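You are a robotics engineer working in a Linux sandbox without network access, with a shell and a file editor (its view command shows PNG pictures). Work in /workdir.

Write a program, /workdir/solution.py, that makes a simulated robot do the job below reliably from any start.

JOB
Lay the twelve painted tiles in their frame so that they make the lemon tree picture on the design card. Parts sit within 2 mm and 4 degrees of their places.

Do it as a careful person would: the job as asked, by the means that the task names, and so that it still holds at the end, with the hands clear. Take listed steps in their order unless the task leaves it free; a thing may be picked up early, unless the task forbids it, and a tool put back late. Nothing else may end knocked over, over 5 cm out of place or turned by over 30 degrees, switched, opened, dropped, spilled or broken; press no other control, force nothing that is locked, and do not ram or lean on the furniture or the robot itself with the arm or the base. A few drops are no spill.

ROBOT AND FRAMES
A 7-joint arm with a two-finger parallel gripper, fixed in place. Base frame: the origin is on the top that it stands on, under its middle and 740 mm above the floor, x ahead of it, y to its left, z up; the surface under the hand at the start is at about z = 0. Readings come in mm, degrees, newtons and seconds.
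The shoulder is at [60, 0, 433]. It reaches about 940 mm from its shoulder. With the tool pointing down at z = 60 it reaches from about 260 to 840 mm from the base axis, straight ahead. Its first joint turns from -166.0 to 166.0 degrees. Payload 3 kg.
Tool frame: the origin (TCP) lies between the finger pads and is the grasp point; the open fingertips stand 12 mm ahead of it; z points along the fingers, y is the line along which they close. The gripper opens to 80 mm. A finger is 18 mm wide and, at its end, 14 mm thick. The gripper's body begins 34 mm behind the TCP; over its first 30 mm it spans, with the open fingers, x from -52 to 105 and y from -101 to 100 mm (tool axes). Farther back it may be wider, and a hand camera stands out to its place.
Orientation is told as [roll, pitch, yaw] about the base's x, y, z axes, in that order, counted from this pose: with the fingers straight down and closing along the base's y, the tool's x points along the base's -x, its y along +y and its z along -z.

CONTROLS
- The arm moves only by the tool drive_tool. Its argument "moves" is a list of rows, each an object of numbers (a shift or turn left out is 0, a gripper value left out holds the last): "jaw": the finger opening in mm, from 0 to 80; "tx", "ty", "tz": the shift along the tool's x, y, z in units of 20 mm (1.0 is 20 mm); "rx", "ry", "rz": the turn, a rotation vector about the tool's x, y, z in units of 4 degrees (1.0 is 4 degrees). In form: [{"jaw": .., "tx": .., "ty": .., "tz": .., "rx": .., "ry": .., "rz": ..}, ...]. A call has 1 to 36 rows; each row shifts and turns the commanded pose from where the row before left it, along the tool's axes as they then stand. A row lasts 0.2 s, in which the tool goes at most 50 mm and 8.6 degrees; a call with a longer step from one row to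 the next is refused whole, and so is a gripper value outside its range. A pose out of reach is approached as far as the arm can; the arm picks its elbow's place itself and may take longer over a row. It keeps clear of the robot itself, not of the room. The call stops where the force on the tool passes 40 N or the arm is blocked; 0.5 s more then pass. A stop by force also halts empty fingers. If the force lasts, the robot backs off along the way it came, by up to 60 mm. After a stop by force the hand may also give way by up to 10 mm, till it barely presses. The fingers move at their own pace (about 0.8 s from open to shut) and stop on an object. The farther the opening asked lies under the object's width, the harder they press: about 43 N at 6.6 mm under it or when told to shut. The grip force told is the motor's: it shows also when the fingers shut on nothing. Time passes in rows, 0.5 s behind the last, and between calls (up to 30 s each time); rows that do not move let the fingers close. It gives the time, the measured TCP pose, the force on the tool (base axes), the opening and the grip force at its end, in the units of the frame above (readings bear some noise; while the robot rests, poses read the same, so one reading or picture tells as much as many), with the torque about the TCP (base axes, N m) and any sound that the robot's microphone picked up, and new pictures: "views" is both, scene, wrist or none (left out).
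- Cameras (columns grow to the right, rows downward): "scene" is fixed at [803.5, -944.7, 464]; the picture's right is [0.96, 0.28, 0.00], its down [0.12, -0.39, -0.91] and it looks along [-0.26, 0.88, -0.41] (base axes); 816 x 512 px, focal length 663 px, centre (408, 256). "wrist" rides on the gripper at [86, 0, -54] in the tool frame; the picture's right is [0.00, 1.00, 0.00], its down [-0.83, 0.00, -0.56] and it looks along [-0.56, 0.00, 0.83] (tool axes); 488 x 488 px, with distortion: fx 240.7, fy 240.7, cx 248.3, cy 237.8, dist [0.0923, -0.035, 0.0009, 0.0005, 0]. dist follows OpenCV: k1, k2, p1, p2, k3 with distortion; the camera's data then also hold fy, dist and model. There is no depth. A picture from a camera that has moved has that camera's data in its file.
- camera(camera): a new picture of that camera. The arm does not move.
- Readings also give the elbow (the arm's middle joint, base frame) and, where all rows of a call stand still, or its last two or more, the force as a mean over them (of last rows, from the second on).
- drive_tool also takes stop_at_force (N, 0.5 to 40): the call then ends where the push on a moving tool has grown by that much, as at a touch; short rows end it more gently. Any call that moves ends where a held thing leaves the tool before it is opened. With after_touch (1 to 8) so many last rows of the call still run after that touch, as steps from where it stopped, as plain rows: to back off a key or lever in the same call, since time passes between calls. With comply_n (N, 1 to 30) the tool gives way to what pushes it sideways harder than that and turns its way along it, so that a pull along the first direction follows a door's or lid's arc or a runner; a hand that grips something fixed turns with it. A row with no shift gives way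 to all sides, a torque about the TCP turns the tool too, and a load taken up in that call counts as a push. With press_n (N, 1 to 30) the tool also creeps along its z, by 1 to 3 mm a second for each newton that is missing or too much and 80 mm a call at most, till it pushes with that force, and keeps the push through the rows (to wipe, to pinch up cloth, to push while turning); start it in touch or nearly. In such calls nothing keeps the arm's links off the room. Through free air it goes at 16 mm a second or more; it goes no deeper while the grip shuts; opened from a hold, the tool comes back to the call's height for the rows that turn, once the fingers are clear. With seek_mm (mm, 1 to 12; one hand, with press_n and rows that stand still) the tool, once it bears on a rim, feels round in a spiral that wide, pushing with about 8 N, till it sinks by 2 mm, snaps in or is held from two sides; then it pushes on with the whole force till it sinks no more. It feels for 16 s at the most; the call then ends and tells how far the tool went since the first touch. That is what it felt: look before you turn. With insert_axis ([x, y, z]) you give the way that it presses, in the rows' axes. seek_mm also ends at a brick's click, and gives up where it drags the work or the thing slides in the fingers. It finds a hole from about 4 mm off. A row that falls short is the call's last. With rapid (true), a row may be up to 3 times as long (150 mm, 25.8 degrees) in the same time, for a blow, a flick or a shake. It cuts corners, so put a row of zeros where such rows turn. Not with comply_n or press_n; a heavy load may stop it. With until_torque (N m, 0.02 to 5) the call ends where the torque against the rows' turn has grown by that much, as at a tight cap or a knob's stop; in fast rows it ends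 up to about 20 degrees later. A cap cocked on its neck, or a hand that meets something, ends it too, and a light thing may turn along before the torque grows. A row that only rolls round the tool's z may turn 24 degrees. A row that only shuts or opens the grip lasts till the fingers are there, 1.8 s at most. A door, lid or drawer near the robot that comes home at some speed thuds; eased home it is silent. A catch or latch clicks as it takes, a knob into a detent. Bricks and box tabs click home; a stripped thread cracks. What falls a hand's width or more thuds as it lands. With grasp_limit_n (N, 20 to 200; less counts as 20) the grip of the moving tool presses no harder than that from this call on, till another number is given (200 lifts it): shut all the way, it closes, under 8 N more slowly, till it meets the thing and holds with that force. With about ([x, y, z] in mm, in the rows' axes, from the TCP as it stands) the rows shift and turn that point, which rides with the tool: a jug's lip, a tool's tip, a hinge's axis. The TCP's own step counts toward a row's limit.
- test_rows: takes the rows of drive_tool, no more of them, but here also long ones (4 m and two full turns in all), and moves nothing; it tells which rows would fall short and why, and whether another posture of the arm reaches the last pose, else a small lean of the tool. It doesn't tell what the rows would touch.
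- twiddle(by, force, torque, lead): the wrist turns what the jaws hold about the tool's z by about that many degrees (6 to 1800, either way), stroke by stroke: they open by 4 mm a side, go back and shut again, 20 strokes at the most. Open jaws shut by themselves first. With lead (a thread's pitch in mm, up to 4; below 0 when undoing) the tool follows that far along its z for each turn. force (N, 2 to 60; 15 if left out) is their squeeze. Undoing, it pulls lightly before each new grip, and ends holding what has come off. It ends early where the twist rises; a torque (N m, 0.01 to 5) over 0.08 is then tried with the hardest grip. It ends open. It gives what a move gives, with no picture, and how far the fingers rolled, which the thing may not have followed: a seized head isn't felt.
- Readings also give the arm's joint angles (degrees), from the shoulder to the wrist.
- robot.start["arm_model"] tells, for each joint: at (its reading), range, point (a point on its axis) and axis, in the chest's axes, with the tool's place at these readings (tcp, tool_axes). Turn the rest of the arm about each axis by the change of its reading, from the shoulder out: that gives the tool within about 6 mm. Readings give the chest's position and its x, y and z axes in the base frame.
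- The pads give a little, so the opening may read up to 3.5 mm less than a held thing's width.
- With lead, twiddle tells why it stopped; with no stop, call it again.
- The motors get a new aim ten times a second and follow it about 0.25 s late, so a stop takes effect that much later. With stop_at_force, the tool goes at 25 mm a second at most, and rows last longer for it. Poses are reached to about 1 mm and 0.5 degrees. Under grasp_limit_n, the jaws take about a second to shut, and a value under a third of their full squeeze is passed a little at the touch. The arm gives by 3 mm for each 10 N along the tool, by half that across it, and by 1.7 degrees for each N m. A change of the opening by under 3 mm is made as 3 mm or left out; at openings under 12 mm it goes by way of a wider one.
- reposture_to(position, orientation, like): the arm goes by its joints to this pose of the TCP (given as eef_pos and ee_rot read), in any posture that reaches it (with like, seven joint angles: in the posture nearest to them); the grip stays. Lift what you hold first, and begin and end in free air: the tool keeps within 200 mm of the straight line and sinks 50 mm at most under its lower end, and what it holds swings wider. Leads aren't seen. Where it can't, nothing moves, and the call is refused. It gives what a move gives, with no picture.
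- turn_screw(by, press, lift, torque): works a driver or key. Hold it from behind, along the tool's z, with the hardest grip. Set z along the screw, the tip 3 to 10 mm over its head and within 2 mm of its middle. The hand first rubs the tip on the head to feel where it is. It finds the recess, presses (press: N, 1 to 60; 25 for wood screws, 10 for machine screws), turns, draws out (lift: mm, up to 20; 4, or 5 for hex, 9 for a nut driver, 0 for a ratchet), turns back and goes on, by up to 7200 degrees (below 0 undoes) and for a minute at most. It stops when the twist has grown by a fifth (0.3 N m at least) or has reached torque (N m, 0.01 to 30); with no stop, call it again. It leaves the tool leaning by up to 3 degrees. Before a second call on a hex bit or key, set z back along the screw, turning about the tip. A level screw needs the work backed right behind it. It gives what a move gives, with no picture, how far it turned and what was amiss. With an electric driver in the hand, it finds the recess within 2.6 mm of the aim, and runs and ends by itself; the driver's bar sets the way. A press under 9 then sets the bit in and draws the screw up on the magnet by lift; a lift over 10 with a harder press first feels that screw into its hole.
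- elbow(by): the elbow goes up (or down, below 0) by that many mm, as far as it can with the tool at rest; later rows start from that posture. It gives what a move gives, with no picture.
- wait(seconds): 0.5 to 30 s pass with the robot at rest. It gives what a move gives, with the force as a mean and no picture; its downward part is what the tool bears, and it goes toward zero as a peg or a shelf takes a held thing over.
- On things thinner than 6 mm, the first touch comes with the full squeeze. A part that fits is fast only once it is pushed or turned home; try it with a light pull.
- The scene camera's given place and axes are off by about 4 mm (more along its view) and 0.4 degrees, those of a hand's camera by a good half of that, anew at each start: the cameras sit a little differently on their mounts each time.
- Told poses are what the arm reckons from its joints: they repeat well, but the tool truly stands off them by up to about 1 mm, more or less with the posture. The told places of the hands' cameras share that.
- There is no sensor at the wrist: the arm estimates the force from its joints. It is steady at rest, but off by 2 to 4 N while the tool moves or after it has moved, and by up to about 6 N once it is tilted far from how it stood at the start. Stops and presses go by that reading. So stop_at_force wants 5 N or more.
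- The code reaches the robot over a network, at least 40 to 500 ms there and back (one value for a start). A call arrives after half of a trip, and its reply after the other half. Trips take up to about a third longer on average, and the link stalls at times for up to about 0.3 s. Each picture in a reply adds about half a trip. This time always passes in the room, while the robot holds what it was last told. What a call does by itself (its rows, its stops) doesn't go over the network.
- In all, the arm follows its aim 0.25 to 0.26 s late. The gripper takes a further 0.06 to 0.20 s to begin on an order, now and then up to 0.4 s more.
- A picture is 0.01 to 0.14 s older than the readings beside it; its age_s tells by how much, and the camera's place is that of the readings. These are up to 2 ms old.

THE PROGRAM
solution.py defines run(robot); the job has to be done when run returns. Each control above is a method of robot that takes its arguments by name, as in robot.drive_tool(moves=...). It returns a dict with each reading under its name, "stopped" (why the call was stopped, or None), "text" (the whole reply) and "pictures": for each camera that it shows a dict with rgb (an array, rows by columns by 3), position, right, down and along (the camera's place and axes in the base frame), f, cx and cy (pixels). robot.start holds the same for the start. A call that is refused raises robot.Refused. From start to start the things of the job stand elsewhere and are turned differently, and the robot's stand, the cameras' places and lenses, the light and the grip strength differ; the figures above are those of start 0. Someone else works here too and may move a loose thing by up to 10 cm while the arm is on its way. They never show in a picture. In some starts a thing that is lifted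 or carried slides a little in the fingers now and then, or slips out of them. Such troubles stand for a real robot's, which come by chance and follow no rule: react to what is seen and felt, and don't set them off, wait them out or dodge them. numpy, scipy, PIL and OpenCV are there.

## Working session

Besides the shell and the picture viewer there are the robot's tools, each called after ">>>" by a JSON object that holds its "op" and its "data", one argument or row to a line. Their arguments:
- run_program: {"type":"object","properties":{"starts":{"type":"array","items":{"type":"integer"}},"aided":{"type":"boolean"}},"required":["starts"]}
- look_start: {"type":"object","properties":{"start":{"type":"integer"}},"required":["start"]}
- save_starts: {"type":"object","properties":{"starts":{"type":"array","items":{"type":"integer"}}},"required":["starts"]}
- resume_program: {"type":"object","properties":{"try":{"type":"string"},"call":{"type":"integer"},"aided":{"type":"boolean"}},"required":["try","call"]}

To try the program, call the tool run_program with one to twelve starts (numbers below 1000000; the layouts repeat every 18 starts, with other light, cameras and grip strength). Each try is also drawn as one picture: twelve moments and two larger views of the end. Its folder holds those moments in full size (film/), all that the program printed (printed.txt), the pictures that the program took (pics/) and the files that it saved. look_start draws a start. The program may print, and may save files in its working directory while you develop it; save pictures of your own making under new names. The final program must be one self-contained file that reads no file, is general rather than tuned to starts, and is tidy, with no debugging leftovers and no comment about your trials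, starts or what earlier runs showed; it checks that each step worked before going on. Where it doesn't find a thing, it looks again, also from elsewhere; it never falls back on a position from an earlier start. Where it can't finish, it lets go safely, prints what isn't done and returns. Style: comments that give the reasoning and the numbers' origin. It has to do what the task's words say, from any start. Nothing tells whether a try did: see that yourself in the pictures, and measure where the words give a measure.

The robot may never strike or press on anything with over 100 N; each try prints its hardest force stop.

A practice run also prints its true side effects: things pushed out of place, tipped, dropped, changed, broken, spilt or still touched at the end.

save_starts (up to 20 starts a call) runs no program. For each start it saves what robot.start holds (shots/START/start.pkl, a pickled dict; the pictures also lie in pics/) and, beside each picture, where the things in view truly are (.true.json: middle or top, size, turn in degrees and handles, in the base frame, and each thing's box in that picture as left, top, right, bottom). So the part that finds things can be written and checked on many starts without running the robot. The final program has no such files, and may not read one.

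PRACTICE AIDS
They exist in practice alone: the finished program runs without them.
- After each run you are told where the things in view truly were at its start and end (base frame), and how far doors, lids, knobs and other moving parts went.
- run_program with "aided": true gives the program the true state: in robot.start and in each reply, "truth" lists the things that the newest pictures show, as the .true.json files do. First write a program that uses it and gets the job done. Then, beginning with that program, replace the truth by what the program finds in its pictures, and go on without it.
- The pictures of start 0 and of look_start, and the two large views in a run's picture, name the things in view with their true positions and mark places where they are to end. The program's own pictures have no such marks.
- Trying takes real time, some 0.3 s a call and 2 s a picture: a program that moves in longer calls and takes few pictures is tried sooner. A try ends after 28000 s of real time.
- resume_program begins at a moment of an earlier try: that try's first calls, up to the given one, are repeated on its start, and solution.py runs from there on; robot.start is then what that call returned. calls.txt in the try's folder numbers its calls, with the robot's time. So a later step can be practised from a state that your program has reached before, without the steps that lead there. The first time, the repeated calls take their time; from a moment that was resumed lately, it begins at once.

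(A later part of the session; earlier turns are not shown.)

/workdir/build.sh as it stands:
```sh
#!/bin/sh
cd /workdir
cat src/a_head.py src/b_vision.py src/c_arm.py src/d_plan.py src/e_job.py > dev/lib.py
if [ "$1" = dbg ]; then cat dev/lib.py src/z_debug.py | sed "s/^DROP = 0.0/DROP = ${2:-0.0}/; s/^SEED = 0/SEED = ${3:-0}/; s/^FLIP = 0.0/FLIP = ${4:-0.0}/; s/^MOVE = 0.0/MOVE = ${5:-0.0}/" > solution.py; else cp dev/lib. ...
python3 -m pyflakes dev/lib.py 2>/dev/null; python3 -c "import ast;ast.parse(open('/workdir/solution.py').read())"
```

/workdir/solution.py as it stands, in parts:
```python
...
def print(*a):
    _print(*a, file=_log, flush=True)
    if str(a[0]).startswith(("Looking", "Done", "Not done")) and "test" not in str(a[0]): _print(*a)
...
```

```bash
cd /workdir && ./build.sh && cp solution.py dev/final_048.py && awk 'length>120' solution.py | wc -l && grep -n -i "debug\|trial\|pickle\|open(\|truth\|start [0-9]\|earlier run" solution.py; md5sum solution.py; cat dev/chk.py
```

```text
0
303be53fa11586f5bcd65668b63f02bf  solution.py
import numpy as np,sys
def chk(name,frame,tiles):
    t=np.array(tiles,float).reshape(12,4); out=[]
    for flip in (0,180):
        a=np.radians(frame[2]+flip); R=np.array([[np.cos(a),-np.sin(a)],[np.sin(a),np.cos(a)]])
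        want=np.array([R@((i%4-1.5)*58,(1-i//4)*58)+frame[:2] for i in range(12)])
        out.append((np.linalg.norm(t[:,:2]-want,axis=1).max().round(1),np.abs((t[:,3]-frame[2]-flip+180)%360-180).max(),flip))
    print(name,'worst mm, deg, half turn:',*min(out),'z',t[:,2].min(),t[:,2].max())
for l in sys.stdin:
    v=list(map(float,l.split()))
    if v: chk(int(v[0]),np.array(v[1:4]),v[4:])
```

>>> {"op": "run_program", "data": {
  "starts": [72,73,74,75,76,77]
}}

```text
start 72: the program ran to its end; ended at 590 s after 290 calls; force stops 1, the hardest at 40 N; side effects: none; picture: runs/048_start72/film.png
truly, at the start (base frame, mm): tile frame middle [534.0, -112.0, 10.0], turned 46.0 degrees; painted tile middle [809.0, -359.0, 6.0], turned 31.0 degrees; painted tile middle [260.0, -29.0, 6.0], turned -82.0 degrees; painted tile middle [839.0, -259.0, 6.0], turned 136.0 degrees; painted tile middle [536.0, 153.0, 6.0], turned -55.0 degrees; painted tile middle [584.0, -339.0, 6.0], turned 32.0 degrees; painted tile middle [671.0, -369.0, 6.0], turned -134.0 degrees; painted tile middle [339.0, -91.0, 6.0], turned 50.0 degrees; painted tile middle [291.0, 140.0, 6.0], turned 22.0 degrees; painted tile middle [739.0, -211.0, 7.0], turned 89.0 degrees; painted tile middle [386.0, 29.0, 7.0], turned -78.0 degrees; painted tile middle [500.0, -427.0, 7.0], turned -124.0 degrees; painted tile middle [412.0, 132.0, 7.0], turned 131.0 degrees; design card middle [763.0, 46.0, 133.0], turned -41.0 degrees
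truly, at the end (base frame, mm): tile frame middle [534.0, -112.0, 10.0], turned 46.0 degrees; painted tile middle [432.0, -135.0, 18.0], turned 47.0 degrees; painted tile middle [473.0, -93.0, 18.0], turned 46.0 degrees; painted tile middle [512.0, -52.0, 18.0], turned 47.0 degrees; painted tile middle [552.0, -9.0, 18.0], turned 47.0 degrees; painted tile middle [474.0, -175.0, 18.0], turned 46.0 degrees; painted tile middle [514.0, -133.0, 18.0], turned 47.0 degrees; painted tile middle [554.0, -91.0, 18.0], turned 46.0 degrees; painted tile middle [594.0, -49.0, 18.0], turned 47.0 degrees; painted tile middle [516.0, -215.0, 19.0], turned 46.0 degrees; painted tile middle [556.0, -173.0, 19.0], turned 46.0 degrees; painted tile middle [597.0, -131.0, 19.0], turned 46.0 degrees; painted tile middle [636.0, -89.0, 19.0], turned 47.0 degrees; design card middle [763.0, 46.0, 133.0], turned -41.0 degrees
Looking again: tile 12 did not come up.
The fingers have lost tile 12.
Done: all twelve tiles lie in the frame as on the card.

start 73: the program ran to its end; ended at 702 s after 352 calls; force stops 0; side effects: none; picture: runs/048_start73/film.png
truly, at the start (base frame, mm): tile frame middle [348.0, -305.0, 10.0], turned 4.0 degrees; painted tile middle [546.0, -278.0, 6.0], turned -12.0 degrees; painted tile middle [325.0, -605.0, 6.0], turned -112.0 degrees; painted tile middle [722.0, -369.0, 6.0], turned -177.0 degrees; painted tile middle [6.0, -312.0, 6.0], turned 162.0 degrees; painted tile middle [643.0, -475.0, 6.0], turned -19.0 degrees; painted tile middle [594.0, -159.0, 6.0], turned 99.0 degrees; painted tile middle [375.0, -522.0, 6.0], turned -82.0 degrees; painted tile middle [84.0, -176.0, 6.0], turned 29.0 degrees; painted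 tile middle [706.0, -144.0, 7.0], turned 48.0 degrees; painted tile middle [141.0, -298.0, 7.0], turned 32.0 degrees; painted tile middle [513.0, -518.0, 7.0], turned -86.0 degrees; painted tile middle [-2.0, -401.0, 7.0], turned -77.0 degrees; design card middle [342.0, -48.0, 133.0], turned 4.0 degrees
truly, at the end (base frame, mm): tile frame middle [348.0, -305.0, 10.0], turned 4.0 degrees; painted tile middle [257.0, -254.0, 18.0], turned 4.0 degrees; painted tile middle [315.0, -249.0, 18.0], turned 5.0 degrees; painted tile middle [373.0, -245.0, 18.0], turned 5.0 degrees; painted tile middle [431.0, -240.0, 18.0], turned 4.0 degrees; painted tile middle [262.0, -311.0, 18.0], turned 4.0 degrees; painted tile middle [319.0, -307.0, 18.0], turned 5.0 degrees; painted tile middle [377.0, -303.0, 18.0], turned 4.0 degrees; painted tile middle [435.0, -298.0, 18.0], turned 4.0 degrees; painted tile middle [266.0, -369.0, 19.0], turned 4.0 degrees; painted tile middle [324.0, -365.0, 19.0], turned 4.0 degrees; painted tile middle [382.0, -360.0, 19.0], turned 4.0 degrees; painted tile middle [440.0, -356.0, 19.0], turned 4.0 degrees; design card middle [342.0, -48.0, 133.0], turned 4.0 degrees
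Looking again: a move was stopped.
The fingers have lost tile 9.
Looking again: a move was stopped.
The fingers have lost tile 9.
Done: all twelve tiles lie in the frame as on the card.

start 74: the program ran to its end; ended at 645 s after 323 calls; force stops 0; side effects: none; picture: runs/048_start74/film.png
truly, at the start (base frame, mm): tile frame middle [446.0, 214.0, 10.0], turned 77.0 degrees; painted tile middle [725.0, 407.0, 6.0], turned 111.0 degrees; painted tile middle [37.0, 317.0, 6.0], turned 141.0 degrees; painted tile middle [728.0, -1.0, 6.0], turned 110.0 degrees; painted tile middle [245.0, 220.0, 6.0], turned 176.0 degrees; painted tile middle [692.0, 200.0, 6.0], turned 54.0 degrees; painted tile middle [693.0, 507.0, 6.0], turned -149.0 degrees; painted tile middle [254.0, 128.0, 6.0], turned 107.0 degrees; painted tile middle [210.0, 367.0, 6.0], turned 173.0 degrees; painted tile middle [679.0, 314.0, 7.0], turned -41.0 degrees; painted tile middle [169.0, 469.0, 7.0], turned -103.0 degrees; painted tile middle [693.0, 103.0, 7.0], turned 40.0 degrees; painted tile middle [142.0, 263.0, 7.0], turned 134.0 degrees
truly, at the end (base frame, mm): tile frame middle [446.0, 214.0, 10.0], turned 77.0 degrees; painted tile middle [371.0, 141.0, 18.0], turned 78.0 degrees; painted tile middle [383.0, 198.0, 18.0], turned 77.0 degrees; painted tile middle [396.0, 255.0, 18.0], turned 78.0 degrees; painted tile middle [409.0, 311.0, 18.0], turned 77.0 degrees; painted tile middle [428.0, 128.0, 18.0], turned 77.0 degrees; painted tile middle [440.0, 185.0, 18.0], turned 78.0 degrees; painted tile middle [452.0, 242.0, 18.0], turned 77.0 degrees; painted tile middle [465.0, 299.0, 18.0], turned 77.0 degrees; painted tile middle [484.0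, 116.0, 19.0], turned 77.0 degrees; painted tile middle [496.0, 172.0, 19.0], turned 77.0 degrees; painted tile middle [510.0, 229.0, 19.0], turned 77.0 degrees; painted tile middle [522.0, 286.0, 19.0], turned 78.0 degrees; design card middle [419.0, 557.0, 133.0], turned -1.0 degrees
Looking again: tile 9 did not come up.
The fingers have lost tile 9.
Done: all twelve tiles lie in the frame as on the card.

start 75: the program ran to its end; ended at 411 s after 242 calls; force stops 0; side effects: none; picture: runs/048_start75/film.png
truly, at the start (base frame, mm): tile frame middle [479.0, -51.0, 10.0], turned -53.0 degrees; painted tile middle [760.0, -192.0, 6.0], turned -56.0 degrees; painted tile middle [275.0, -144.0, 6.0], turned -52.0 degrees; painted tile middle [853.0, -222.0, 6.0], turned -134.0 degrees; painted tile middle [192.0, 2.0, 6.0], turned 13.0 degrees; painted tile middle [648.0, -370.0, 6.0], turned -150.0 degrees; painted tile middle [635.0, -226.0, 6.0], turned -163.0 degrees; painted tile middle [404.0, -265.0, 6.0], turned -52.0 degrees; painted tile middle [266.0, 280.0, 6.0], turned -130.0 degrees; painted tile middle [520.0, -440.0, 7.0], turned 35.0 degrees; painted tile middle [290.0, 154.0, 7.0], turned 109.0 degrees; painted tile middle [536.0, -279.0, 7.0], turned -87.0 degrees; painted tile middle [399.0, 197.0, 7.0], turned -99.0 degrees; design card middle [718.0, 92.0, 133.0], turned -50.0 degrees
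truly, at the end (base frame, mm): tile frame middle [479.0, -51.0, 10.0], turned -53.0 degrees; painted tile middle [474.0, 53.0, 18.0], turned -53.0 degrees; painted tile middle [508.0, 7.0, 18.0], turned -53.0 degrees; painted tile middle [544.0, -40.0, 18.0], turned -53.0 degrees; painted tile middle [578.0, -86.0, 18.0], turned -54.0 degrees; painted tile middle [428.0, 19.0, 18.0], turned -53.0 degrees; painted tile middle [462.0, -28.0, 18.0], turned -53.0 degrees; painted tile middle [497.0, -74.0, 18.0], turned -54.0 degrees; painted tile middle [531.0, -121.0, 18.0], turned -53.0 degrees; painted tile middle [381.0, -16.0, 19.0], turned -53.0 degrees; painted tile middle [416.0, -62.0, 19.0], turned -53.0 degrees; painted tile middle [450.0, -109.0, 19.0], turned -53.0 degrees; painted tile middle [485.0, -155.0, 19.0], turned -53.0 degrees; design card middle [718.0, 92.0, 133.0], turned -50.0 degrees
Done: all twelve tiles lie in the frame as on the card.

start 76: the program ran to its end; ended at 545 s after 285 calls; force stops 0; side effects: none; picture: runs/048_start76/film.png
truly, at the start (base frame, mm): tile frame middle [524.0, 131.0, 10.0], turned -136.0 degrees; painted tile middle [328.0, -244.0, 6.0], turned 9.0 degrees; painted tile middle [649.0, 328.0, 6.0], turned 33.0 degrees; painted tile middle [475.0, -116.0, 6.0], turned 21.0 degrees; painted tile middle [682.0, 254.0, 6.0], turned 141.0 degrees; painted tile middle [399.0, -34.0, 6.0], turned -156.0 degrees; painted tile middle [271.0, -111.0, 6.0], turned -137.0 degrees; painted tile middle [495.0, 353.0, 6.0], turned 145.0 degrees; painted tile middle [831.0, 275.0, 6.0], turned 62.0 degrees; painted tile middle [272.0, 254.0, 7.0], turned 150.0 degrees; painted tile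 middle [745.0, 191.0, 7.0], turned -174.0 degrees; painted tile middle [427.0, 254.0, 7.0], turned -62.0 degrees; painted tile middle [691.0, 466.0, 7.0], turned -122.0 degrees; design card middle [732.0, -101.0, 133.0], turned -134.0 degrees
truly, at the end (base frame, mm): tile frame middle [524.0, 131.0, 10.0], turned -136.0 degrees; painted tile middle [627.0, 149.0, 18.0], turned -136.0 degrees; painted tile middle [585.0, 109.0, 18.0], turned -136.0 degrees; painted tile middle [543.0, 69.0, 18.0], turned -136.0 degrees; painted tile middle [500.0, 28.0, 18.0], turned -136.0 degrees; painted tile middle [587.0, 191.0, 18.0], turned -136.0 degrees; painted tile middle [545.0, 151.0, 18.0], turned -136.0 degrees; painted tile middle [503.0, 110.0, 18.0], turned -136.0 degrees; painted tile middle [460.0, 71.0, 18.0], turned -136.0 degrees; painted tile middle [547.0, 233.0, 19.0], turned -136.0 degrees; painted tile middle [505.0, 193.0, 19.0], turned -136.0 degrees; painted tile middle [462.0, 152.0, 19.0], turned -136.0 degrees; painted tile middle [421.0, 113.0, 19.0], turned -136.0 degrees; design card middle [732.0, -101.0, 133.0], turned -134.0 degrees
Looking again: a move was stopped.
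The fingers have lost tile 8.
Done: all twelve tiles lie in the frame as on the card.

start 77: the program ran to its end; ended at 424 s after 238 calls; force stops 0; side effects: none; picture: runs/048_start77/film.png
truly, at the start (base frame, mm): tile frame middle [527.0, -98.0, 10.0], turned -48.0 degrees; painted tile middle [778.0, -378.0, 6.0], turned -178.0 degrees; painted tile middle [291.0, -197.0, 6.0], turned -104.0 degrees; painted tile middle [803.0, -215.0, 6.0], turned 105.0 degrees; painted tile middle [309.0, 268.0, 6.0], turned 38.0 degrees; painted tile middle [620.0, -496.0, 6.0], turned -46.0 degrees; painted tile middle [691.0, -245.0, 6.0], turned 164.0 degrees; painted tile middle [376.0, 18.0, 6.0], turned 48.0 degrees; painted tile middle [465.0, 204.0, 6.0], turned -46.0 degrees; painted tile middle [580.0, -368.0, 7.0], turned -90.0 degrees; painted tile middle [411.0, 144.0, 7.0], turned -150.0 degrees; painted tile middle [438.0, -315.0, 7.0], turned 127.0 degrees; painted tile middle [267.0, 2.0, 7.0], turned -44.0 degrees; design card middle [705.0, 103.0, 133.0], turned -52.0 degrees
truly, at the end (base frame, mm): tile frame middle [527.0, -98.0, 10.0], turned -49.0 degrees; painted tile middle [513.0, 6.0, 18.0], turned -48.0 degrees; painted tile middle [551.0, -37.0, 18.0], turned -48.0 degrees; painted tile middle [589.0, -81.0, 18.0], turned -48.0 degrees; painted tile middle [628.0, -125.0, 18.0], turned -48.0 degrees; painted tile middle [469.0, -32.0, 18.0], turned -48.0 degrees; painted tile middle [508.0, -76.0, 18.0], turned -48.0 degrees; painted tile middle [546.0, -119.0, 18.0], turned -48.0 degrees; painted tile middle [584.0, -163.0, 18.0], turned -48.0 degrees; painted tile middle [425.0, -71.0, 19.0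], turned -49.0 degrees; painted tile middle [464.0, -115.0, 19.0], turned -49.0 degrees; painted tile middle [502.0, -158.0, 19.0], turned -48.0 degrees; painted tile middle [541.0, -201.0, 19.0], turned -49.0 degrees; design card middle [705.0, 103.0, 133.0], turned -52.0 degrees
Done: all twelve tiles lie in the frame as on the card.
```

>>> {"op": "run_program", "data": {
  "starts": [78,79,80,81,82,83]
}}

```text
start 78: the program ran to its end; ended at 479 s after 257 calls; force stops 0; side effects: none; picture: runs/049_start78/film.png
truly, at the start (base frame, mm): tile frame middle [467.0, -73.0, 10.0], turned 51.0 degrees; painted tile middle [601.0, -203.0, 6.0], turned 99.0 degrees; painted tile middle [190.0, -17.0, 6.0], turned -30.0 degrees; painted tile middle [765.0, -126.0, 6.0], turned 114.0 degrees; painted tile middle [284.0, 257.0, 6.0], turned 36.0 degrees; painted tile middle [621.0, -476.0, 6.0], turned -98.0 degrees; painted tile middle [408.0, -439.0, 6.0], turned 29.0 degrees; painted tile middle [271.0, -165.0, 6.0], turned 11.0 degrees; painted tile middle [359.0, 176.0, 6.0], turned 47.0 degrees; painted tile middle [334.0, -269.0, 7.0], turned 175.0 degrees; painted tile middle [373.0, 72.0, 7.0], turned 25.0 degrees; painted tile middle [604.0, -324.0, 7.0], turned -41.0 degrees; painted tile middle [279.0, 132.0, 7.0], turned -75.0 degrees; design card middle [640.0, 160.0, 133.0], turned -48.0 degrees
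truly, at the end (base frame, mm): tile frame middle [467.0, -73.0, 10.0], turned 51.0 degrees; painted tile middle [567.0, -42.0, 18.0], turned -130.0 degrees; painted tile middle [529.0, -87.0, 18.0], turned -129.0 degrees; painted tile middle [493.0, -132.0, 18.0], turned -130.0 degrees; painted tile middle [456.0, -177.0, 18.0], turned -130.0 degrees; painted tile middle [522.0, -5.0, 18.0], turned -129.0 degrees; painted tile middle [485.0, -50.0, 18.0], turned -130.0 degrees; painted tile middle [449.0, -95.0, 18.0], turned -130.0 degrees; painted tile middle [411.0, -140.0, 18.0], turned -129.0 degrees; painted tile middle [477.0, 31.0, 19.0], turned -130.0 degrees; painted tile middle [440.0, -13.0, 19.0], turned -129.0 degrees; painted tile middle [403.0, -58.0, 19.0], turned -129.0 degrees; painted tile middle [366.0, -103.0, 19.0], turned -129.0 degrees; design card middle [640.0, 160.0, 133.0], turned -48.0 degrees
Done: all twelve tiles lie in the frame as on the card.

start 79: the program ran to its end; ended at 724 s after 322 calls; force stops 0; side effects: none; picture: runs/049_start79/film.png
truly, at the start (base frame, mm): tile frame middle [303.0, -298.0, 10.0], turned -121.0 degrees; painted tile middle [542.0, -133.0, 6.0], turned -52.0 degrees; painted tile middle [116.0, -164.0, 6.0], turned -69.0 degrees; painted tile middle [749.0, -318.0, 6.0], turned -97.0 degrees; painted tile middle [224.0, 208.0, 6.0], turned -16.0 degrees; painted tile middle [754.0, -165.0, 6.0], turned 40.0 degrees; painted tile middle [377.0, -535.0, 6.0], turned -20.0 degrees; painted tile middle [340.0, -2.0, 6.0], turned -143.0 degrees; painted tile middle [407.0, 185.0, 6.0], turned -14.0 degrees; painted tile middle [681.0, -438.0, 7.0], turned -126.0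 degrees; painted tile middle [273.0, 122.0, 7.0], turned 64.0 degrees; painted tile middle [628.0, -256.0, 7.0], turned 10.0 degrees; painted tile middle [436.0, -30.0, 7.0], turned 147.0 degrees
truly, at the end (base frame, mm): tile frame middle [303.0, -298.0, 10.0], turned -121.0 degrees; painted tile middle [398.0, -253.0, 18.0], turned -121.0 degrees; painted tile middle [368.0, -303.0, 18.0], turned -121.0 degrees; painted tile middle [338.0, -352.0, 18.0], turned -121.0 degrees; painted tile middle [307.0, -402.0, 18.0], turned -121.0 degrees; painted tile middle [348.0, -223.0, 18.0], turned -122.0 degrees; painted tile middle [319.0, -273.0, 18.0], turned -121.0 degrees; painted tile middle [288.0, -323.0, 18.0], turned -121.0 degrees; painted tile middle [259.0, -373.0, 18.0], turned -121.0 degrees; painted tile middle [299.0, -193.0, 19.0], turned -121.0 degrees; painted tile middle [268.0, -243.0, 19.0], turned -121.0 degrees; painted tile middle [238.0, -293.0, 19.0], turned -121.0 degrees; painted tile middle [209.0, -342.0, 19.0], turned -122.0 degrees
Done: all twelve tiles lie in the frame as on the card.

start 80: the program ran to its end; ended at 490 s after 248 calls; force stops 0; side effects: none; picture: runs/049_start80/film.png
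truly, at the start (base frame, mm): tile frame middle [360.0, 297.0, 10.0], turned -12.0 degrees; painted tile middle [420.0, 70.0, 6.0], turned -98.0 degrees; painted tile middle [188.0, 106.0, 6.0], turned 87.0 degrees; painted tile middle [561.0, 136.0, 6.0], turned 93.0 degrees; painted tile middle [147.0, 262.0, 6.0], turned -175.0 degrees; painted tile middle [704.0, 393.0, 6.0], turned -134.0 degrees; painted tile middle [682.0, 291.0, 6.0], turned 107.0 degrees; painted tile middle [-28.0, 380.0, 6.0], turned -27.0 degrees; painted tile middle [-65.0, 271.0, 6.0], turned 82.0 degrees; painted tile middle [674.0, 204.0, 7.0], turned -115.0 degrees; painted tile middle [147.0, 377.0, 7.0], turned -68.0 degrees; painted tile middle [586.0, 368.0, 7.0], turned -86.0 degrees; painted tile middle [51.0, 264.0, 7.0], turned 19.0 degrees
truly, at the end (base frame, mm): tile frame middle [360.0, 297.0, 10.0], turned -12.0 degrees; painted tile middle [288.0, 372.0, 18.0], turned -12.0 degrees; painted tile middle [344.0, 359.0, 18.0], turned -13.0 degrees; painted tile middle [401.0, 347.0, 18.0], turned -12.0 degrees; painted tile middle [458.0, 335.0, 18.0], turned -13.0 degrees; painted tile middle [275.0, 315.0, 18.0], turned -12.0 degrees; painted tile middle [333.0, 303.0, 18.0], turned -12.0 degrees; painted tile middle [388.0, 290.0, 18.0], turned -12.0 degrees; painted tile middle [446.0, 278.0, 18.0], turned -12.0 degrees; painted tile middle [263.0, 259.0, 19.0], turned -12.0 degrees; painted tile middle [319.0, 246.0, 19.0], turned -13.0 degrees; painted tile middle [376.0, 234.0, 19.0], turned -12.0 degrees; painted tile middle [433.0, 221.0, 19.0], turned -12.0 degrees; design card middle [331.0, 557.0, 133.0], turned 3.0 degrees
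Done: all twelve tiles lie in the frame as on the card.

start 81: the program ran to its end; ended at 482 s after 247 calls; force stops 0; side effects: none; picture: runs/049_start81/film.png
truly, at the start (base frame, mm): tile frame middle [288.0, -364.0, 10.0], turned -85.0 degrees; painted tile middle [241.0, -652.0, 6.0], turned 31.0 degrees; painted tile middle [177.0, -79.0, 6.0], turned -77.0 degrees; painted tile middle [119.0, -716.0, 6.0], turned 89.0 degrees; painted tile middle [80.0, -201.0, 6.0], turned -77.0 degrees; painted tile middle [105.0, -324.0, 6.0], turned -177.0 degrees; painted tile middle [330.0, -698.0, 6.0], turned 154.0 degrees; painted tile middle [181.0, -160.0, 6.0], turned -16.0 degrees; painted tile middle [364.0, -170.0, 6.0], turned 86.0 degrees; painted tile middle [94.0, -629.0, 7.0], turned 165.0 degrees; painted tile middle [522.0, -152.0, 7.0], turned -99.0 degrees; painted tile middle [464.0, -700.0, 7.0], turned -41.0 degrees; painted tile middle [372.0, -88.0, 7.0], turned -94.0 degrees
truly, at the end (base frame, mm): tile frame middle [288.0, -364.0, 10.0], turned -85.0 degrees; painted tile middle [339.0, -273.0, 18.0], turned -85.0 degrees; painted tile middle [344.0, -330.0, 18.0], turned -85.0 degrees; painted tile middle [349.0, -389.0, 18.0], turned -86.0 degrees; painted tile middle [353.0, -446.0, 18.0], turned -85.0 degrees; painted tile middle [281.0, -278.0, 18.0], turned -85.0 degrees; painted tile middle [286.0, -335.0, 18.0], turned -85.0 degrees; painted tile middle [291.0, -393.0, 18.0], turned -85.0 degrees; painted tile middle [296.0, -451.0, 18.0], turned -85.0 degrees; painted tile middle [224.0, -282.0, 19.0], turned -85.0 degrees; painted tile middle [228.0, -340.0, 19.0], turned -85.0 degrees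; painted tile middle [233.0, -398.0, 19.0], turned -86.0 degrees; painted tile middle [238.0, -456.0, 19.0], turned -85.0 degrees; design card middle [542.0, -429.0, 133.0], turned -91.0 degrees
Done: all twelve tiles lie in the frame as on the card.

start 82: the program ran to its end; ended at 427 s after 247 calls; force stops 0; side effects: none; picture: runs/049_start82/film.png
truly, at the start (base frame, mm): tile frame middle [537.0, -155.0, 10.0], turned -45.0 degrees; painted tile middle [829.0, -225.0, 6.0], turned 42.0 degrees; painted tile middle [265.0, 6.0, 6.0], turned -21.0 degrees; painted tile middle [733.0, -468.0, 6.0], turned 51.0 degrees; painted tile middle [374.0, -243.0, 6.0], turned 128.0 degrees; painted tile middle [722.0, -248.0, 6.0], turned -162.0 degrees; painted tile middle [433.0, -365.0, 6.0], turned 155.0 degrees; painted tile middle [316.0, -80.0, 6.0], turned -153.0 degrees; painted tile middle [320.0, 124.0, 6.0], turned 49.0 degrees; painted tile middle [666.0, -405.0, 7.0], turned 147.0 degrees; painted tile middle [474.0, 69.0, 7.0], turned 18.0 degrees; painted tile middle [763.0, -341.0, 7.0], turned -100.0 degrees; painted tile middle [398.0, -13.0, 7.0], turned -59.0 degrees
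truly, at the end (base frame, mm): tile frame middle [537.0, -155.0, 10.0], turned -45.0 degrees; painted tile middle [517.0, -53.0, 18.0], turned -45.0 degrees; painted tile middle [558.0, -94.0, 18.0], turned -45.0 degrees; painted tile middle [599.0, -135.0, 18.0], turned -45.0 degrees; painted tile middle [640.0, -176.0, 18.0], turned -45.0 degrees; painted tile middle [476.0, -94.0, 18.0], turned -45.0 degrees; painted tile middle [517.0, -135.0, 18.0], turned -45.0 degrees; painted tile middle [558.0, -176.0, 18.0], turned -45.0 degrees; painted tile middle [599.0, -217.0, 18.0], turned -45.0 degrees; painted tile middle [435.0, -135.0, 19.0], turned -45.0 degrees; painted tile middle [475.0, -176.0, 19.0], turned -45.0 degrees; painted tile middle [517.0, -217.0, 19.0], turned -45.0 degrees; painted tile middle [558.0, -258.0, 19.0], turned -45.0 degrees; design card middle [723.0, 38.0, 133.0], turned -47.0 degrees
Done: all twelve tiles lie in the frame as on the card.

start 83: the program ran to its end; ended at 617 s after 338 calls; force stops 0; side effects: none; picture: runs/049_start83/film.png
truly, at the start (base frame, mm): tile frame middle [220.0, -440.0, 10.0], turned -90.0 degrees; painted tile middle [284.0, -639.0, 6.0], turned -12.0 degrees; painted tile middle [102.0, -243.0, 6.0], turned -73.0 degrees; painted tile middle [338.0, -737.0, 6.0], turned -19.0 degrees; painted tile middle [195.0, -225.0, 6.0], turned 19.0 degrees; painted tile middle [63.0, -619.0, 6.0], turned 67.0 degrees; painted tile middle [253.0, -783.0, 6.0], turned -170.0 degrees; painted tile middle [15.0, -340.0, 6.0], turned -61.0 degrees; painted tile middle [424.0, -162.0, 6.0], turned -120.0 degrees; painted tile middle [170.0, -667.0, 7.0], turned 164.0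 degrees; painted tile middle [250.0, -2.0, 7.0], turned 86.0 degrees; painted tile middle [88.0, -760.0, 7.0], turned -138.0 degrees; painted tile middle [369.0, -336.0, 7.0], turned 6.0 degrees
truly, at the end (base frame, mm): tile frame middle [220.0, -440.0, 10.0], turned -90.0 degrees; painted tile middle [278.0, -353.0, 18.0], turned -90.0 degrees; painted tile middle [278.0, -411.0, 18.0], turned -91.0 degrees; painted tile middle [278.0, -469.0, 18.0], turned -90.0 degrees; painted tile middle [278.0, -527.0, 18.0], turned -90.0 degrees; painted tile middle [220.0, -353.0, 18.0], turned -90.0 degrees; painted tile middle [219.0, -411.0, 18.0], turned -90.0 degrees; painted tile middle [220.0, -469.0, 18.0], turned -90.0 degrees; painted tile middle [219.0, -527.0, 18.0], turned -90.0 degrees; painted tile middle [162.0, -353.0, 19.0], turned -90.0 degrees; painted tile middle [161.0, -411.0, 19.0], turned -90.0 degrees; painted tile middle [162.0, -469.0, 19.0], turned -90.0 degrees; painted tile middle [162.0, -527.0, 19.0], turned -90.0 degrees; design card middle [511.0, -458.0, 133.0], turned -90.0 degrees
Looking again: a move was stopped.
The fingers have lost tile 8.
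Looking again: tile 10 did not come up.
The fingers have lost tile 10.
Done: all twelve tiles lie in the frame as on the card.
```

```bash
cd /workdir && python3 dev/chk.py <<'EOF'
72 534 -112 46 432 -135 18 47 473 -93 18 46 512 -52 18 47 552 -9 18 47 474 -175 18 46 514 -133 18 47 554 -91 18 46 594 -49 18 47 516 -215 19 46 556 -173 19 46 597 -131 19 46 636 -89 19 47
73 348 -305 4 257 -254 18 4 315 -249 18 5 373 -245 18 5 431 -240 18 4 262 -311 18 4 319 -307 18 5 377 -303 18 4 435 -298 18 4 266 -369 19 4 324 -365 19 4 382 -360 19 4 440 -356 19 4
74 446 214 77 371 141 18 78 383 198 18 77 396 255 18 78 409 311 18 77 428 128 18 77 440 185 18 78 452 242 18 77 465 299 18 77 484 116 19 77 496 172 19 77 510 229 19 77 522 286 19 78
75 479 -51 -53 474 53 18 -53 508 7 18 -53 544 -40 18 -53 578 -86 18 -54 428 19 18 -53 462 -28 18 -53 497 -74 18 -54 531 -121 18 -53 381 -16 19 -53 416 -62 19 -53 450 -109 19 -53 485 -155 19 -53
76 524 131 -136 627 149 18 -136 585 109 18 -136 543 69 18 -136 500 28 18 -136 587 191 18 -136 545 151 18 -136 503 110 18 -136 460 71 18 -136 547 233 19 -136 505 193 19 -136 462 152 19 -136 421 113 19 -136
77 527 -98 -49 513 6 18 -48 551 -37 18 -48 589 -81 18 -48 628 -125 18 -48 469 -32 18 -48 508 -76 18 -48 546 -119 18 -48 584 -163 18 -48 425 -71 19 -49 464 -115 19 -49 502 -158 19 -48 541 -201 19 -49
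EOF
```

```text
72 worst mm, deg, half turn: 1.2 1.0 0 z 18.0 19.0
73 worst mm, deg, half turn: 1.4 1.0 0 z 18.0 19.0
74 worst mm, deg, half turn: 2.0 1.0 0 z 18.0 19.0
75 worst mm, deg, half turn: 1.5 1.0 0 z 18.0 19.0
76 worst mm, deg, half turn: 1.9 0.0 0 z 18.0 19.0
77 worst mm, deg, half turn: 1.3 1.0 0 z 18.0 19.0
```

```bash
cd /workdir && cat > dev/chk2.py <<'EOF'
import numpy as np,sys,itertools
for l in sys.stdin:
    v=list(map(float,l.split()))
    if not v: continue
    f=np.array(v[1:4]); t=np.array(v[4:]).reshape(12,4)
    flip=0 if abs((t[0,3]-f[2]+180)%360-180)<90 else 180
    def worst(d):
        a=np.radians(f[2]+flip+d[2]); R=np.array([[np.cos(a),-np.sin(a)],[np.sin(a),np.cos(a)]])
        return np.linalg.norm(t[:,:2]-np.array([R@((i%4-1.5)*58,(1-i//4)*58)+f[:2]+d[:2] for i in range(12)]),axis=1).max()
    g=np.linspace(-.5,.5,7)
    print(int(v[0]),'worst mm as printed %.1f'%worst(np.zeros(3)),'| frame pose fitted within its rounding %.1f'%min(worst(np.array(d)) for d in itertools.product(g,g,g)),'| deg',np.abs((t[:,3]-f[2]-flip+180)%360-180).max(),'| z',t[:,2].min(),t[:,2].max())
EOF
python3 dev/chk2.py <<'EOF'
74 446 214 77 371 141 18 78 383 198 18 77 396 255 18 78 409 311 18 77 428 128 18 77 440 185 18 78 452 242 18 77 465 299 18 77 484 116 19 77 496 172 19 77 510 229 19 77 522 286 19 78
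76 524 131 -136 627 149 18 -136 585 109 18 -136 543 69 18 -136 500 28 18 -136 587 191 18 -136 545 151 18 -136 503 110 18 -136 460 71 18 -136 547 233 19 -136 505 193 19 -136 462 152 19 -136 421 113 19 -136
78 467 -73 51 567 -42 18 -130 529 -87 18 -129 493 -132 18 -130 456 -177 18 -130 522 -5 18 -129 485 -50 18 -130 449 -95 18 -130 411 -140 18 -129 477 31 19 -130 440 -13 19 -129 403 -58 19 -129 366 -103 19 -129
79 303 -298 -121 398 -253 18 -121 368 -303 18 -121 338 -352 18 -121 307 -402 18 -121 348 -223 18 -122 319 -273 18 -121 288 -323 18 -121 259 -373 18 -121 299 -193 19 -121 268 -243 19 -121 238 -293 19 -121 209 -342 19 -122
80 360 297 -12 288 372 18 -12 344 359 18 -13 401 347 18 -12 458 335 18 -13 275 315 18 -12 333 303 18 -12 388 290 18 -12 446 278 18 -12 263 259 19 -12 319 246 19 -13 376 234 19 -12 433 221 19 -12
81 288 -364 -85 339 -273 18 -85 344 -330 18 -85 349 -389 18 -86 353 -446 18 -85 281 -278 18 -85 286 -335 18 -85 291 -393 18 -85 296 -451 18 -85 224 -282 19 -85 228 -340 19 -85 233 -398 19 -86 238 -456 19 -85
82 537 -155 -45 517 -53 18 -45 558 -94 18 -45 599 -135 18 -45 640 -176 18 -45 476 -94 18 -45 517 -135 18 -45 558 -176 18 -45 599 -217 18 -45 435 -135 19 -45 475 -176 19 -45 517 -217 19 -45 558 -258 19 -45
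83 220 -440 -90 278 -353 18 -90 278 -411 18 -91 278 -469 18 -90 278 -527 18 -90 220 -353 18 -90 219 -411 18 -90 220 -469 18 -90 219 -527 18 -90 162 -353 19 -90 161 -411 19 -90 162 -469 19 -90 162 -527 19 -90
EOF
cmp solution.py dev/final_048.py && cmp solution.py runs/049_start83/solution.py && echo same
```

```text
74 worst mm as printed 2.0 | frame pose fitted within its rounding 0.9 | deg 1.0 | z 18.0 19.0
76 worst mm as printed 1.9 | frame pose fitted within its rounding 0.8 | deg 0.0 | z 18.0 19.0
78 worst mm as printed 1.6 | frame pose fitted within its rounding 0.8 | deg 1.0 | z 18.0 19.0
79 worst mm as printed 1.1 | frame pose fitted within its rounding 1.0 | deg 1.0 | z 18.0 19.0
80 worst mm as printed 1.4 | frame pose fitted within its rounding 0.8 | deg 1.0 | z 18.0 19.0
81 worst mm as printed 1.4 | frame pose fitted within its rounding 0.7 | deg 1.0 | z 18.0 19.0
82 worst mm as printed 0.7 | frame pose fitted within its rounding 0.5 | deg 0.0 | z 18.0 19.0
83 worst mm as printed 1.0 | frame pose fitted within its rounding 0.5 | deg 1.0 | z 18.0 19.0
same
```

View /workdir/runs/048_start74/film.png

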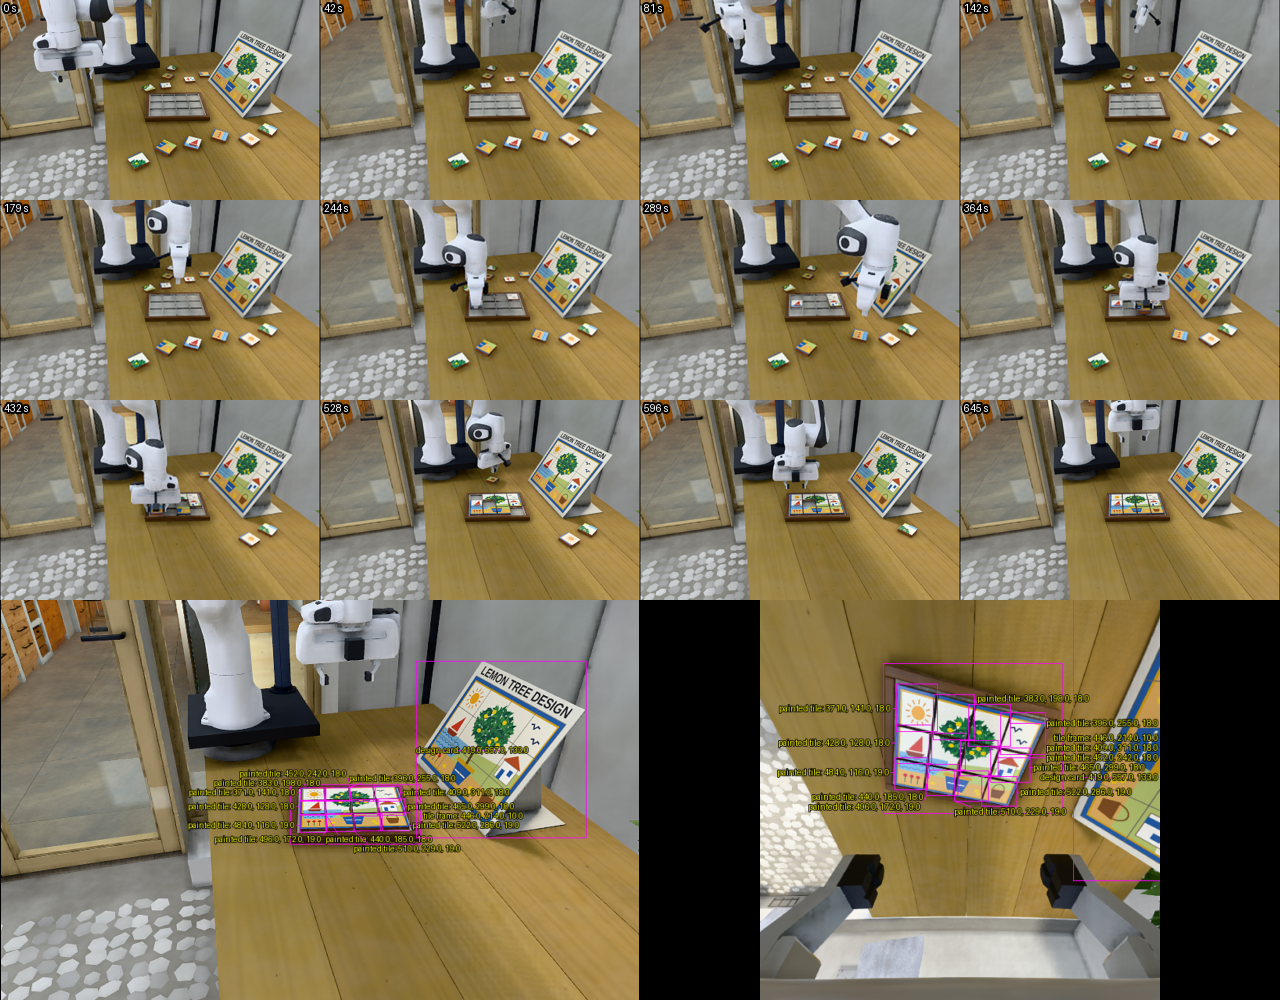

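>>> {"op": "run_program", "data": {
  "starts": [84,85,86,87,88,89]
}}

```text
start 84: the program ran to its end; ended at 471 s after 245 calls; force stops 1, the hardest at 40 N; side effects: none; picture: runs/050_start84/film.png
truly, at the start (base frame, mm): tile frame middle [473.0, -1.0, 10.0], turned 45.0 degrees; painted tile middle [470.0, 225.0, 6.0], turned -42.0 degrees; painted tile middle [280.0, -255.0, 6.0], turned 55.0 degrees; painted tile middle [583.0, 364.0, 6.0], turned 174.0 degrees; painted tile middle [576.0, -218.0, 6.0], turned -21.0 degrees; painted tile middle [681.0, 73.0, 6.0], turned -134.0 degrees; painted tile middle [724.0, 171.0, 6.0], turned -57.0 degrees; painted tile middle [271.0, -100.0, 6.0], turned -152.0 degrees; painted tile middle [209.0, -197.0, 6.0], turned -174.0 degrees; painted tile middle [766.0, 326.0, 7.0], turned 51.0 degrees; painted tile middle [261.0, 28.0, 7.0], turned -29.0 degrees; painted tile middle [605.0, 167.0, 7.0], turned -41.0 degrees; painted tile middle [368.0, -226.0, 7.0], turned 62.0 degrees; design card middle [269.0, 276.0, 133.0], turned 45.0 degrees
truly, at the end (base frame, mm): tile frame middle [473.0, -1.0, 10.0], turned 45.0 degrees; painted tile middle [370.0, -21.0, 18.0], turned 45.0 degrees; painted tile middle [412.0, 20.0, 18.0], turned 45.0 degrees; painted tile middle [453.0, 61.0, 18.0], turned 45.0 degrees; painted tile middle [495.0, 101.0, 18.0], turned 45.0 degrees; painted tile middle [411.0, -63.0, 18.0], turned 45.0 degrees; painted tile middle [453.0, -21.0, 18.0], turned 44.0 degrees; painted tile middle [494.0, 20.0, 18.0], turned 45.0 degrees; painted tile middle [535.0, 60.0, 18.0], turned 45.0 degrees; painted tile middle [452.0, -103.0, 19.0], turned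 45.0 degrees; painted tile middle [493.0, -63.0, 19.0], turned 45.0 degrees; painted tile middle [535.0, -21.0, 19.0], turned 45.0 degrees; painted tile middle [576.0, 19.0, 19.0], turned 45.0 degrees; design card middle [269.0, 276.0, 133.0], turned 45.0 degrees
Done: all twelve tiles lie in the frame as on the card.

start 85: the program ran to its end; ended at 484 s after 263 calls; force stops 0; side effects: none; picture: runs/050_start85/film.png
truly, at the start (base frame, mm): tile frame middle [435.0, 220.0, 10.0], turned 69.0 degrees; painted tile middle [822.0, 214.0, 6.0], turned -13.0 degrees; painted tile middle [57.0, 268.0, 6.0], turned 176.0 degrees; painted tile middle [774.0, 355.0, 6.0], turned -45.0 degrees; painted tile middle [232.0, 309.0, 6.0], turned 134.0 degrees; painted tile middle [635.0, 108.0, 6.0], turned -140.0 degrees; painted tile middle [734.0, 90.0, 6.0], turned 52.0 degrees; painted tile middle [206.0, 108.0, 6.0], turned -178.0 degrees; painted tile middle [191.0, 564.0, 6.0], turned 145.0 degrees; painted tile middle [675.0, 244.0, 7.0], turned -32.0 degrees; painted tile middle [224.0, 471.0, 7.0], turned 170.0 degrees; painted tile middle [629.0, 369.0, 7.0], turned -180.0 degrees; painted tile middle [136.0, 311.0, 7.0], turned 96.0 degrees; design card middle [526.0, 580.0, 133.0], turned -4.0 degrees
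truly, at the end (base frame, mm): tile frame middle [435.0, 220.0, 10.0], turned 69.0 degrees; painted tile middle [349.0, 160.0, 18.0], turned 69.0 degrees; painted tile middle [371.0, 215.0, 18.0], turned 69.0 degrees; painted tile middle [391.0, 268.0, 18.0], turned 69.0 degrees; painted tile middle [412.0, 323.0, 18.0], turned 69.0 degrees; painted tile middle [403.0, 139.0, 18.0], turned 69.0 degrees; painted tile middle [425.0, 193.0, 18.0], turned 68.0 degrees; painted tile middle [446.0, 247.0, 18.0], turned 69.0 degrees; painted tile middle [466.0, 302.0, 18.0], turned 69.0 degrees; painted tile middle [457.0, 118.0, 19.0], turned 68.0 degrees; painted tile middle [479.0, 172.0, 19.0], turned 68.0 degrees; painted tile middle [500.0, 227.0, 19.0], turned 69.0 degrees; painted tile middle [521.0, 280.0, 19.0], turned 69.0 degrees
Done: all twelve tiles lie in the frame as on the card.

start 86: the program ran to its end; ended at 570 s after 284 calls; force stops 0; side effects: none; picture: runs/050_start86/film.png
truly, at the start (base frame, mm): tile frame middle [499.0, 347.0, 10.0], turned -5.0 degrees; painted tile middle [178.0, 7.0, 6.0], turned -33.0 degrees; painted tile middle [778.0, -3.0, 6.0], turned -13.0 degrees; painted tile middle [485.0, 49.0, 6.0], turned 172.0 degrees; painted tile middle [401.0, 158.0, 6.0], turned 87.0 degrees; painted tile middle [280.0, 178.0, 6.0], turned -129.0 degrees; painted tile middle [92.0, 296.0, 6.0], turned -153.0 degrees; painted tile middle [523.0, 172.0, 6.0], turned -134.0 degrees; painted tile middle [730.0, 219.0, 6.0], turned 16.0 degrees; painted tile middle [313.0, 51.0, 7.0], turned 170.0 degrees; painted tile middle [673.0, 100.0, 7.0], turned 72.0 degrees; painted tile middle [272.0, 343.0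, 7.0], turned 70.0 degrees; painted tile middle [839.0, 190.0, 7.0], turned -86.0 degrees; design card middle [518.0, -149.0, 133.0], turned -177.0 degrees
truly, at the end (base frame, mm): tile frame middle [500.0, 347.0, 10.0], turned -5.0 degrees; painted tile middle [582.0, 282.0, 18.0], turned 175.0 degrees; painted tile middle [523.0, 287.0, 18.0], turned 175.0 degrees; painted tile middle [466.0, 291.0, 18.0], turned 175.0 degrees; painted tile middle [408.0, 295.0, 18.0], turned 176.0 degrees; painted tile middle [587.0, 340.0, 18.0], turned 175.0 degrees; painted tile middle [529.0, 344.0, 18.0], turned 175.0 degrees; painted tile middle [471.0, 350.0, 18.0], turned 175.0 degrees; painted tile middle [413.0, 354.0, 18.0], turned 176.0 degrees; painted tile middle [590.0, 398.0, 19.0], turned 175.0 degrees; painted tile middle [533.0, 403.0, 19.0], turned 175.0 degrees; painted tile middle [476.0, 407.0, 19.0], turned 175.0 degrees; painted tile middle [417.0, 412.0, 19.0], turned 176.0 degrees
Looking again: the frame was not found.
Done: all twelve tiles lie in the frame as on the card.

start 87: the program ran to its end; ended at 609 s after 361 calls; force stops 0; side effects: none; picture: runs/050_start87/film.png
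truly, at the start (base frame, mm): tile frame middle [516.0, -142.0, 10.0], turned -41.0 degrees; painted tile middle [589.0, -402.0, 6.0], turned 148.0 degrees; painted tile middle [260.0, -200.0, 6.0], turned -156.0 degrees; painted tile middle [728.0, -274.0, 6.0], turned -172.0 degrees; painted tile middle [336.0, 8.0, 6.0], turned -156.0 degrees; painted tile middle [421.0, -508.0, 6.0], turned -16.0 degrees; painted tile middle [796.0, -342.0, 6.0], turned 151.0 degrees; painted tile middle [250.0, -89.0, 6.0], turned -58.0 degrees; painted tile middle [221.0, 146.0, 6.0], turned 89.0 degrees; painted tile middle [677.0, -486.0, 7.0], turned 16.0 degrees; painted tile middle [211.0, 24.0, 7.0], turned 29.0 degrees; painted tile middle [780.0, -178.0, 7.0], turned -60.0 degrees; painted tile middle [383.0, 136.0, 7.0], turned -162.0 degrees; design card middle [671.0, 49.0, 133.0], turned -45.0 degrees
truly, at the end (base frame, mm): tile frame middle [516.0, -142.0, 10.0], turned -41.0 degrees; painted tile middle [487.0, -41.0, 18.0], turned -41.0 degrees; painted tile middle [532.0, -79.0, 18.0], turned -41.0 degrees; painted tile middle [576.0, -117.0, 18.0], turned -41.0 degrees; painted tile middle [620.0, -155.0, 18.0], turned -41.0 degrees; painted tile middle [450.0, -86.0, 18.0], turned -41.0 degrees; painted tile middle [493.0, -123.0, 18.0], turned -41.0 degrees; painted tile middle [537.0, -161.0, 18.0], turned -41.0 degrees; painted tile middle [582.0, -199.0, 18.0], turned -41.0 degrees; painted tile middle [412.0, -129.0, 19.0], turned -41.0 degrees; painted tile middle [456.0, -167.0, 19.0], turned -41.0 degrees; painted tile middle [500.0, -205.0, 19.0], turned -41.0 degrees; painted tile middle [544.0, -243.0, 19.0], turned -41.0 degrees; design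 card middle [671.0, 49.0, 133.0], turned -45.0 degrees
Looking again: a move was stopped.
The fingers have lost tile 3.
Looking again: a move was stopped.
The fingers have lost tile 2.
Looking again: a move was stopped.
The fingers have lost tile 9.
Done: all twelve tiles lie in the frame as on the card.

start 88: the program ran to its end; ended at 476 s after 271 calls; force stops 0; side effects: none; picture: runs/050_start88/film.png
truly, at the start (base frame, mm): tile frame middle [467.0, -85.0, 10.0], turned -45.0 degrees; painted tile middle [737.0, -234.0, 6.0], turned 71.0 degrees; painted tile middle [269.0, 165.0, 6.0], turned -79.0 degrees; painted tile middle [415.0, -326.0, 6.0], turned -140.0 degrees; painted tile middle [331.0, 79.0, 6.0], turned 128.0 degrees; painted tile middle [556.0, -284.0, 6.0], turned 173.0 degrees; painted tile middle [651.0, -184.0, 6.0], turned 147.0 degrees; painted tile middle [195.0, -9.0, 6.0], turned 23.0 degrees; painted tile middle [397.0, 240.0, 6.0], turned -70.0 degrees; painted tile middle [675.0, -389.0, 7.0], turned 32.0 degrees; painted tile middle [425.0, 131.0, 7.0], turned 69.0 degrees; painted tile middle [790.0, -129.0, 7.0], turned 59.0 degrees; painted tile middle [356.0, 318.0, 7.0], turned -37.0 degrees
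truly, at the end (base frame, mm): tile frame middle [467.0, -85.0, 10.0], turned -45.0 degrees; painted tile middle [446.0, 18.0, 18.0], turned -45.0 degrees; painted tile middle [487.0, -24.0, 18.0], turned -45.0 degrees; painted tile middle [528.0, -64.0, 18.0], turned -45.0 degrees; painted tile middle [570.0, -106.0, 18.0], turned -45.0 degrees; painted tile middle [405.0, -23.0, 18.0], turned -45.0 degrees; painted tile middle [446.0, -65.0, 18.0], turned -45.0 degrees; painted tile middle [488.0, -105.0, 18.0], turned -45.0 degrees; painted tile middle [528.0, -147.0, 18.0], turned -45.0 degrees; painted tile middle [364.0, -64.0, 19.0], turned -45.0 degrees; painted tile middle [405.0, -106.0, 19.0], turned -45.0 degrees; painted tile middle [446.0, -146.0, 19.0], turned -45.0 degrees; painted tile middle [487.0, -187.0, 19.0], turned -46.0 degrees; design card middle [667.0, 163.0, 133.0], turned -41.0 degrees
Looking again: a move was stopped.
The fingers have lost tile 5.
Done: all twelve tiles lie in the frame as on the card.

start 89: the program ran to its end; ended at 497 s after 253 calls; force stops 0; side effects: none; picture: runs/050_start89/film.png
truly, at the start (base frame, mm): tile frame middle [452.0, -113.0, 10.0], turned -131.0 degrees; painted tile middle [671.0, -184.0, 6.0], turned -151.0 degrees; painted tile middle [420.0, 96.0, 6.0], turned -144.0 degrees; painted tile middle [547.0, -321.0, 6.0], turned 33.0 degrees; painted tile middle [297.0, 280.0, 6.0], turned 118.0 degrees; painted tile middle [610.0, -259.0, 6.0], turned 172.0 degrees; painted tile middle [725.0, -297.0, 6.0], turned 75.0 degrees; painted tile middle [210.0, -119.0, 6.0], turned -139.0 degrees; painted tile middle [350.0, 177.0, 6.0], turned -49.0 degrees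; painted tile middle [456.0, -392.0, 7.0], turned 0.0 degrees; painted tile middle [333.0, 43.0, 7.0], turned -158.0 degrees; painted tile middle [749.0, -102.0, 7.0], turned 175.0 degrees; painted tile middle [256.0, 92.0, 7.0], turned -18.0 degrees
truly, at the end (base frame, mm): tile frame middle [452.0, -113.0, 10.0], turned -131.0 degrees; painted tile middle [351.0, -141.0, 18.0], turned 50.0 degrees; painted tile middle [388.0, -97.0, 18.0], turned 50.0 degrees; painted tile middle [426.0, -53.0, 18.0], turned 49.0 degrees; painted tile middle [464.0, -10.0, 18.0], turned 49.0 degrees; painted tile middle [395.0, -178.0, 18.0], turned 49.0 degrees; painted tile middle [432.0, -135.0, 18.0], turned 49.0 degrees; painted tile middle [470.0, -91.0, 18.0], turned 49.0 degrees; painted tile middle [509.0, -47.0, 18.0], turned 49.0 degrees; painted tile middle [439.0, -216.0, 19.0], turned 49.0 degrees; painted tile middle [476.0, -173.0, 19.0], turned 49.0 degrees; painted tile middle [514.0, -129.0, 19.0], turned 49.0 degrees; painted tile middle [552.0, -85.0, 19.0], turned 49.0 degrees; design card middle [649.0, 153.0, 133.0], turned -35.0 degrees
Done: all twelve tiles lie in the frame as on the card.
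```

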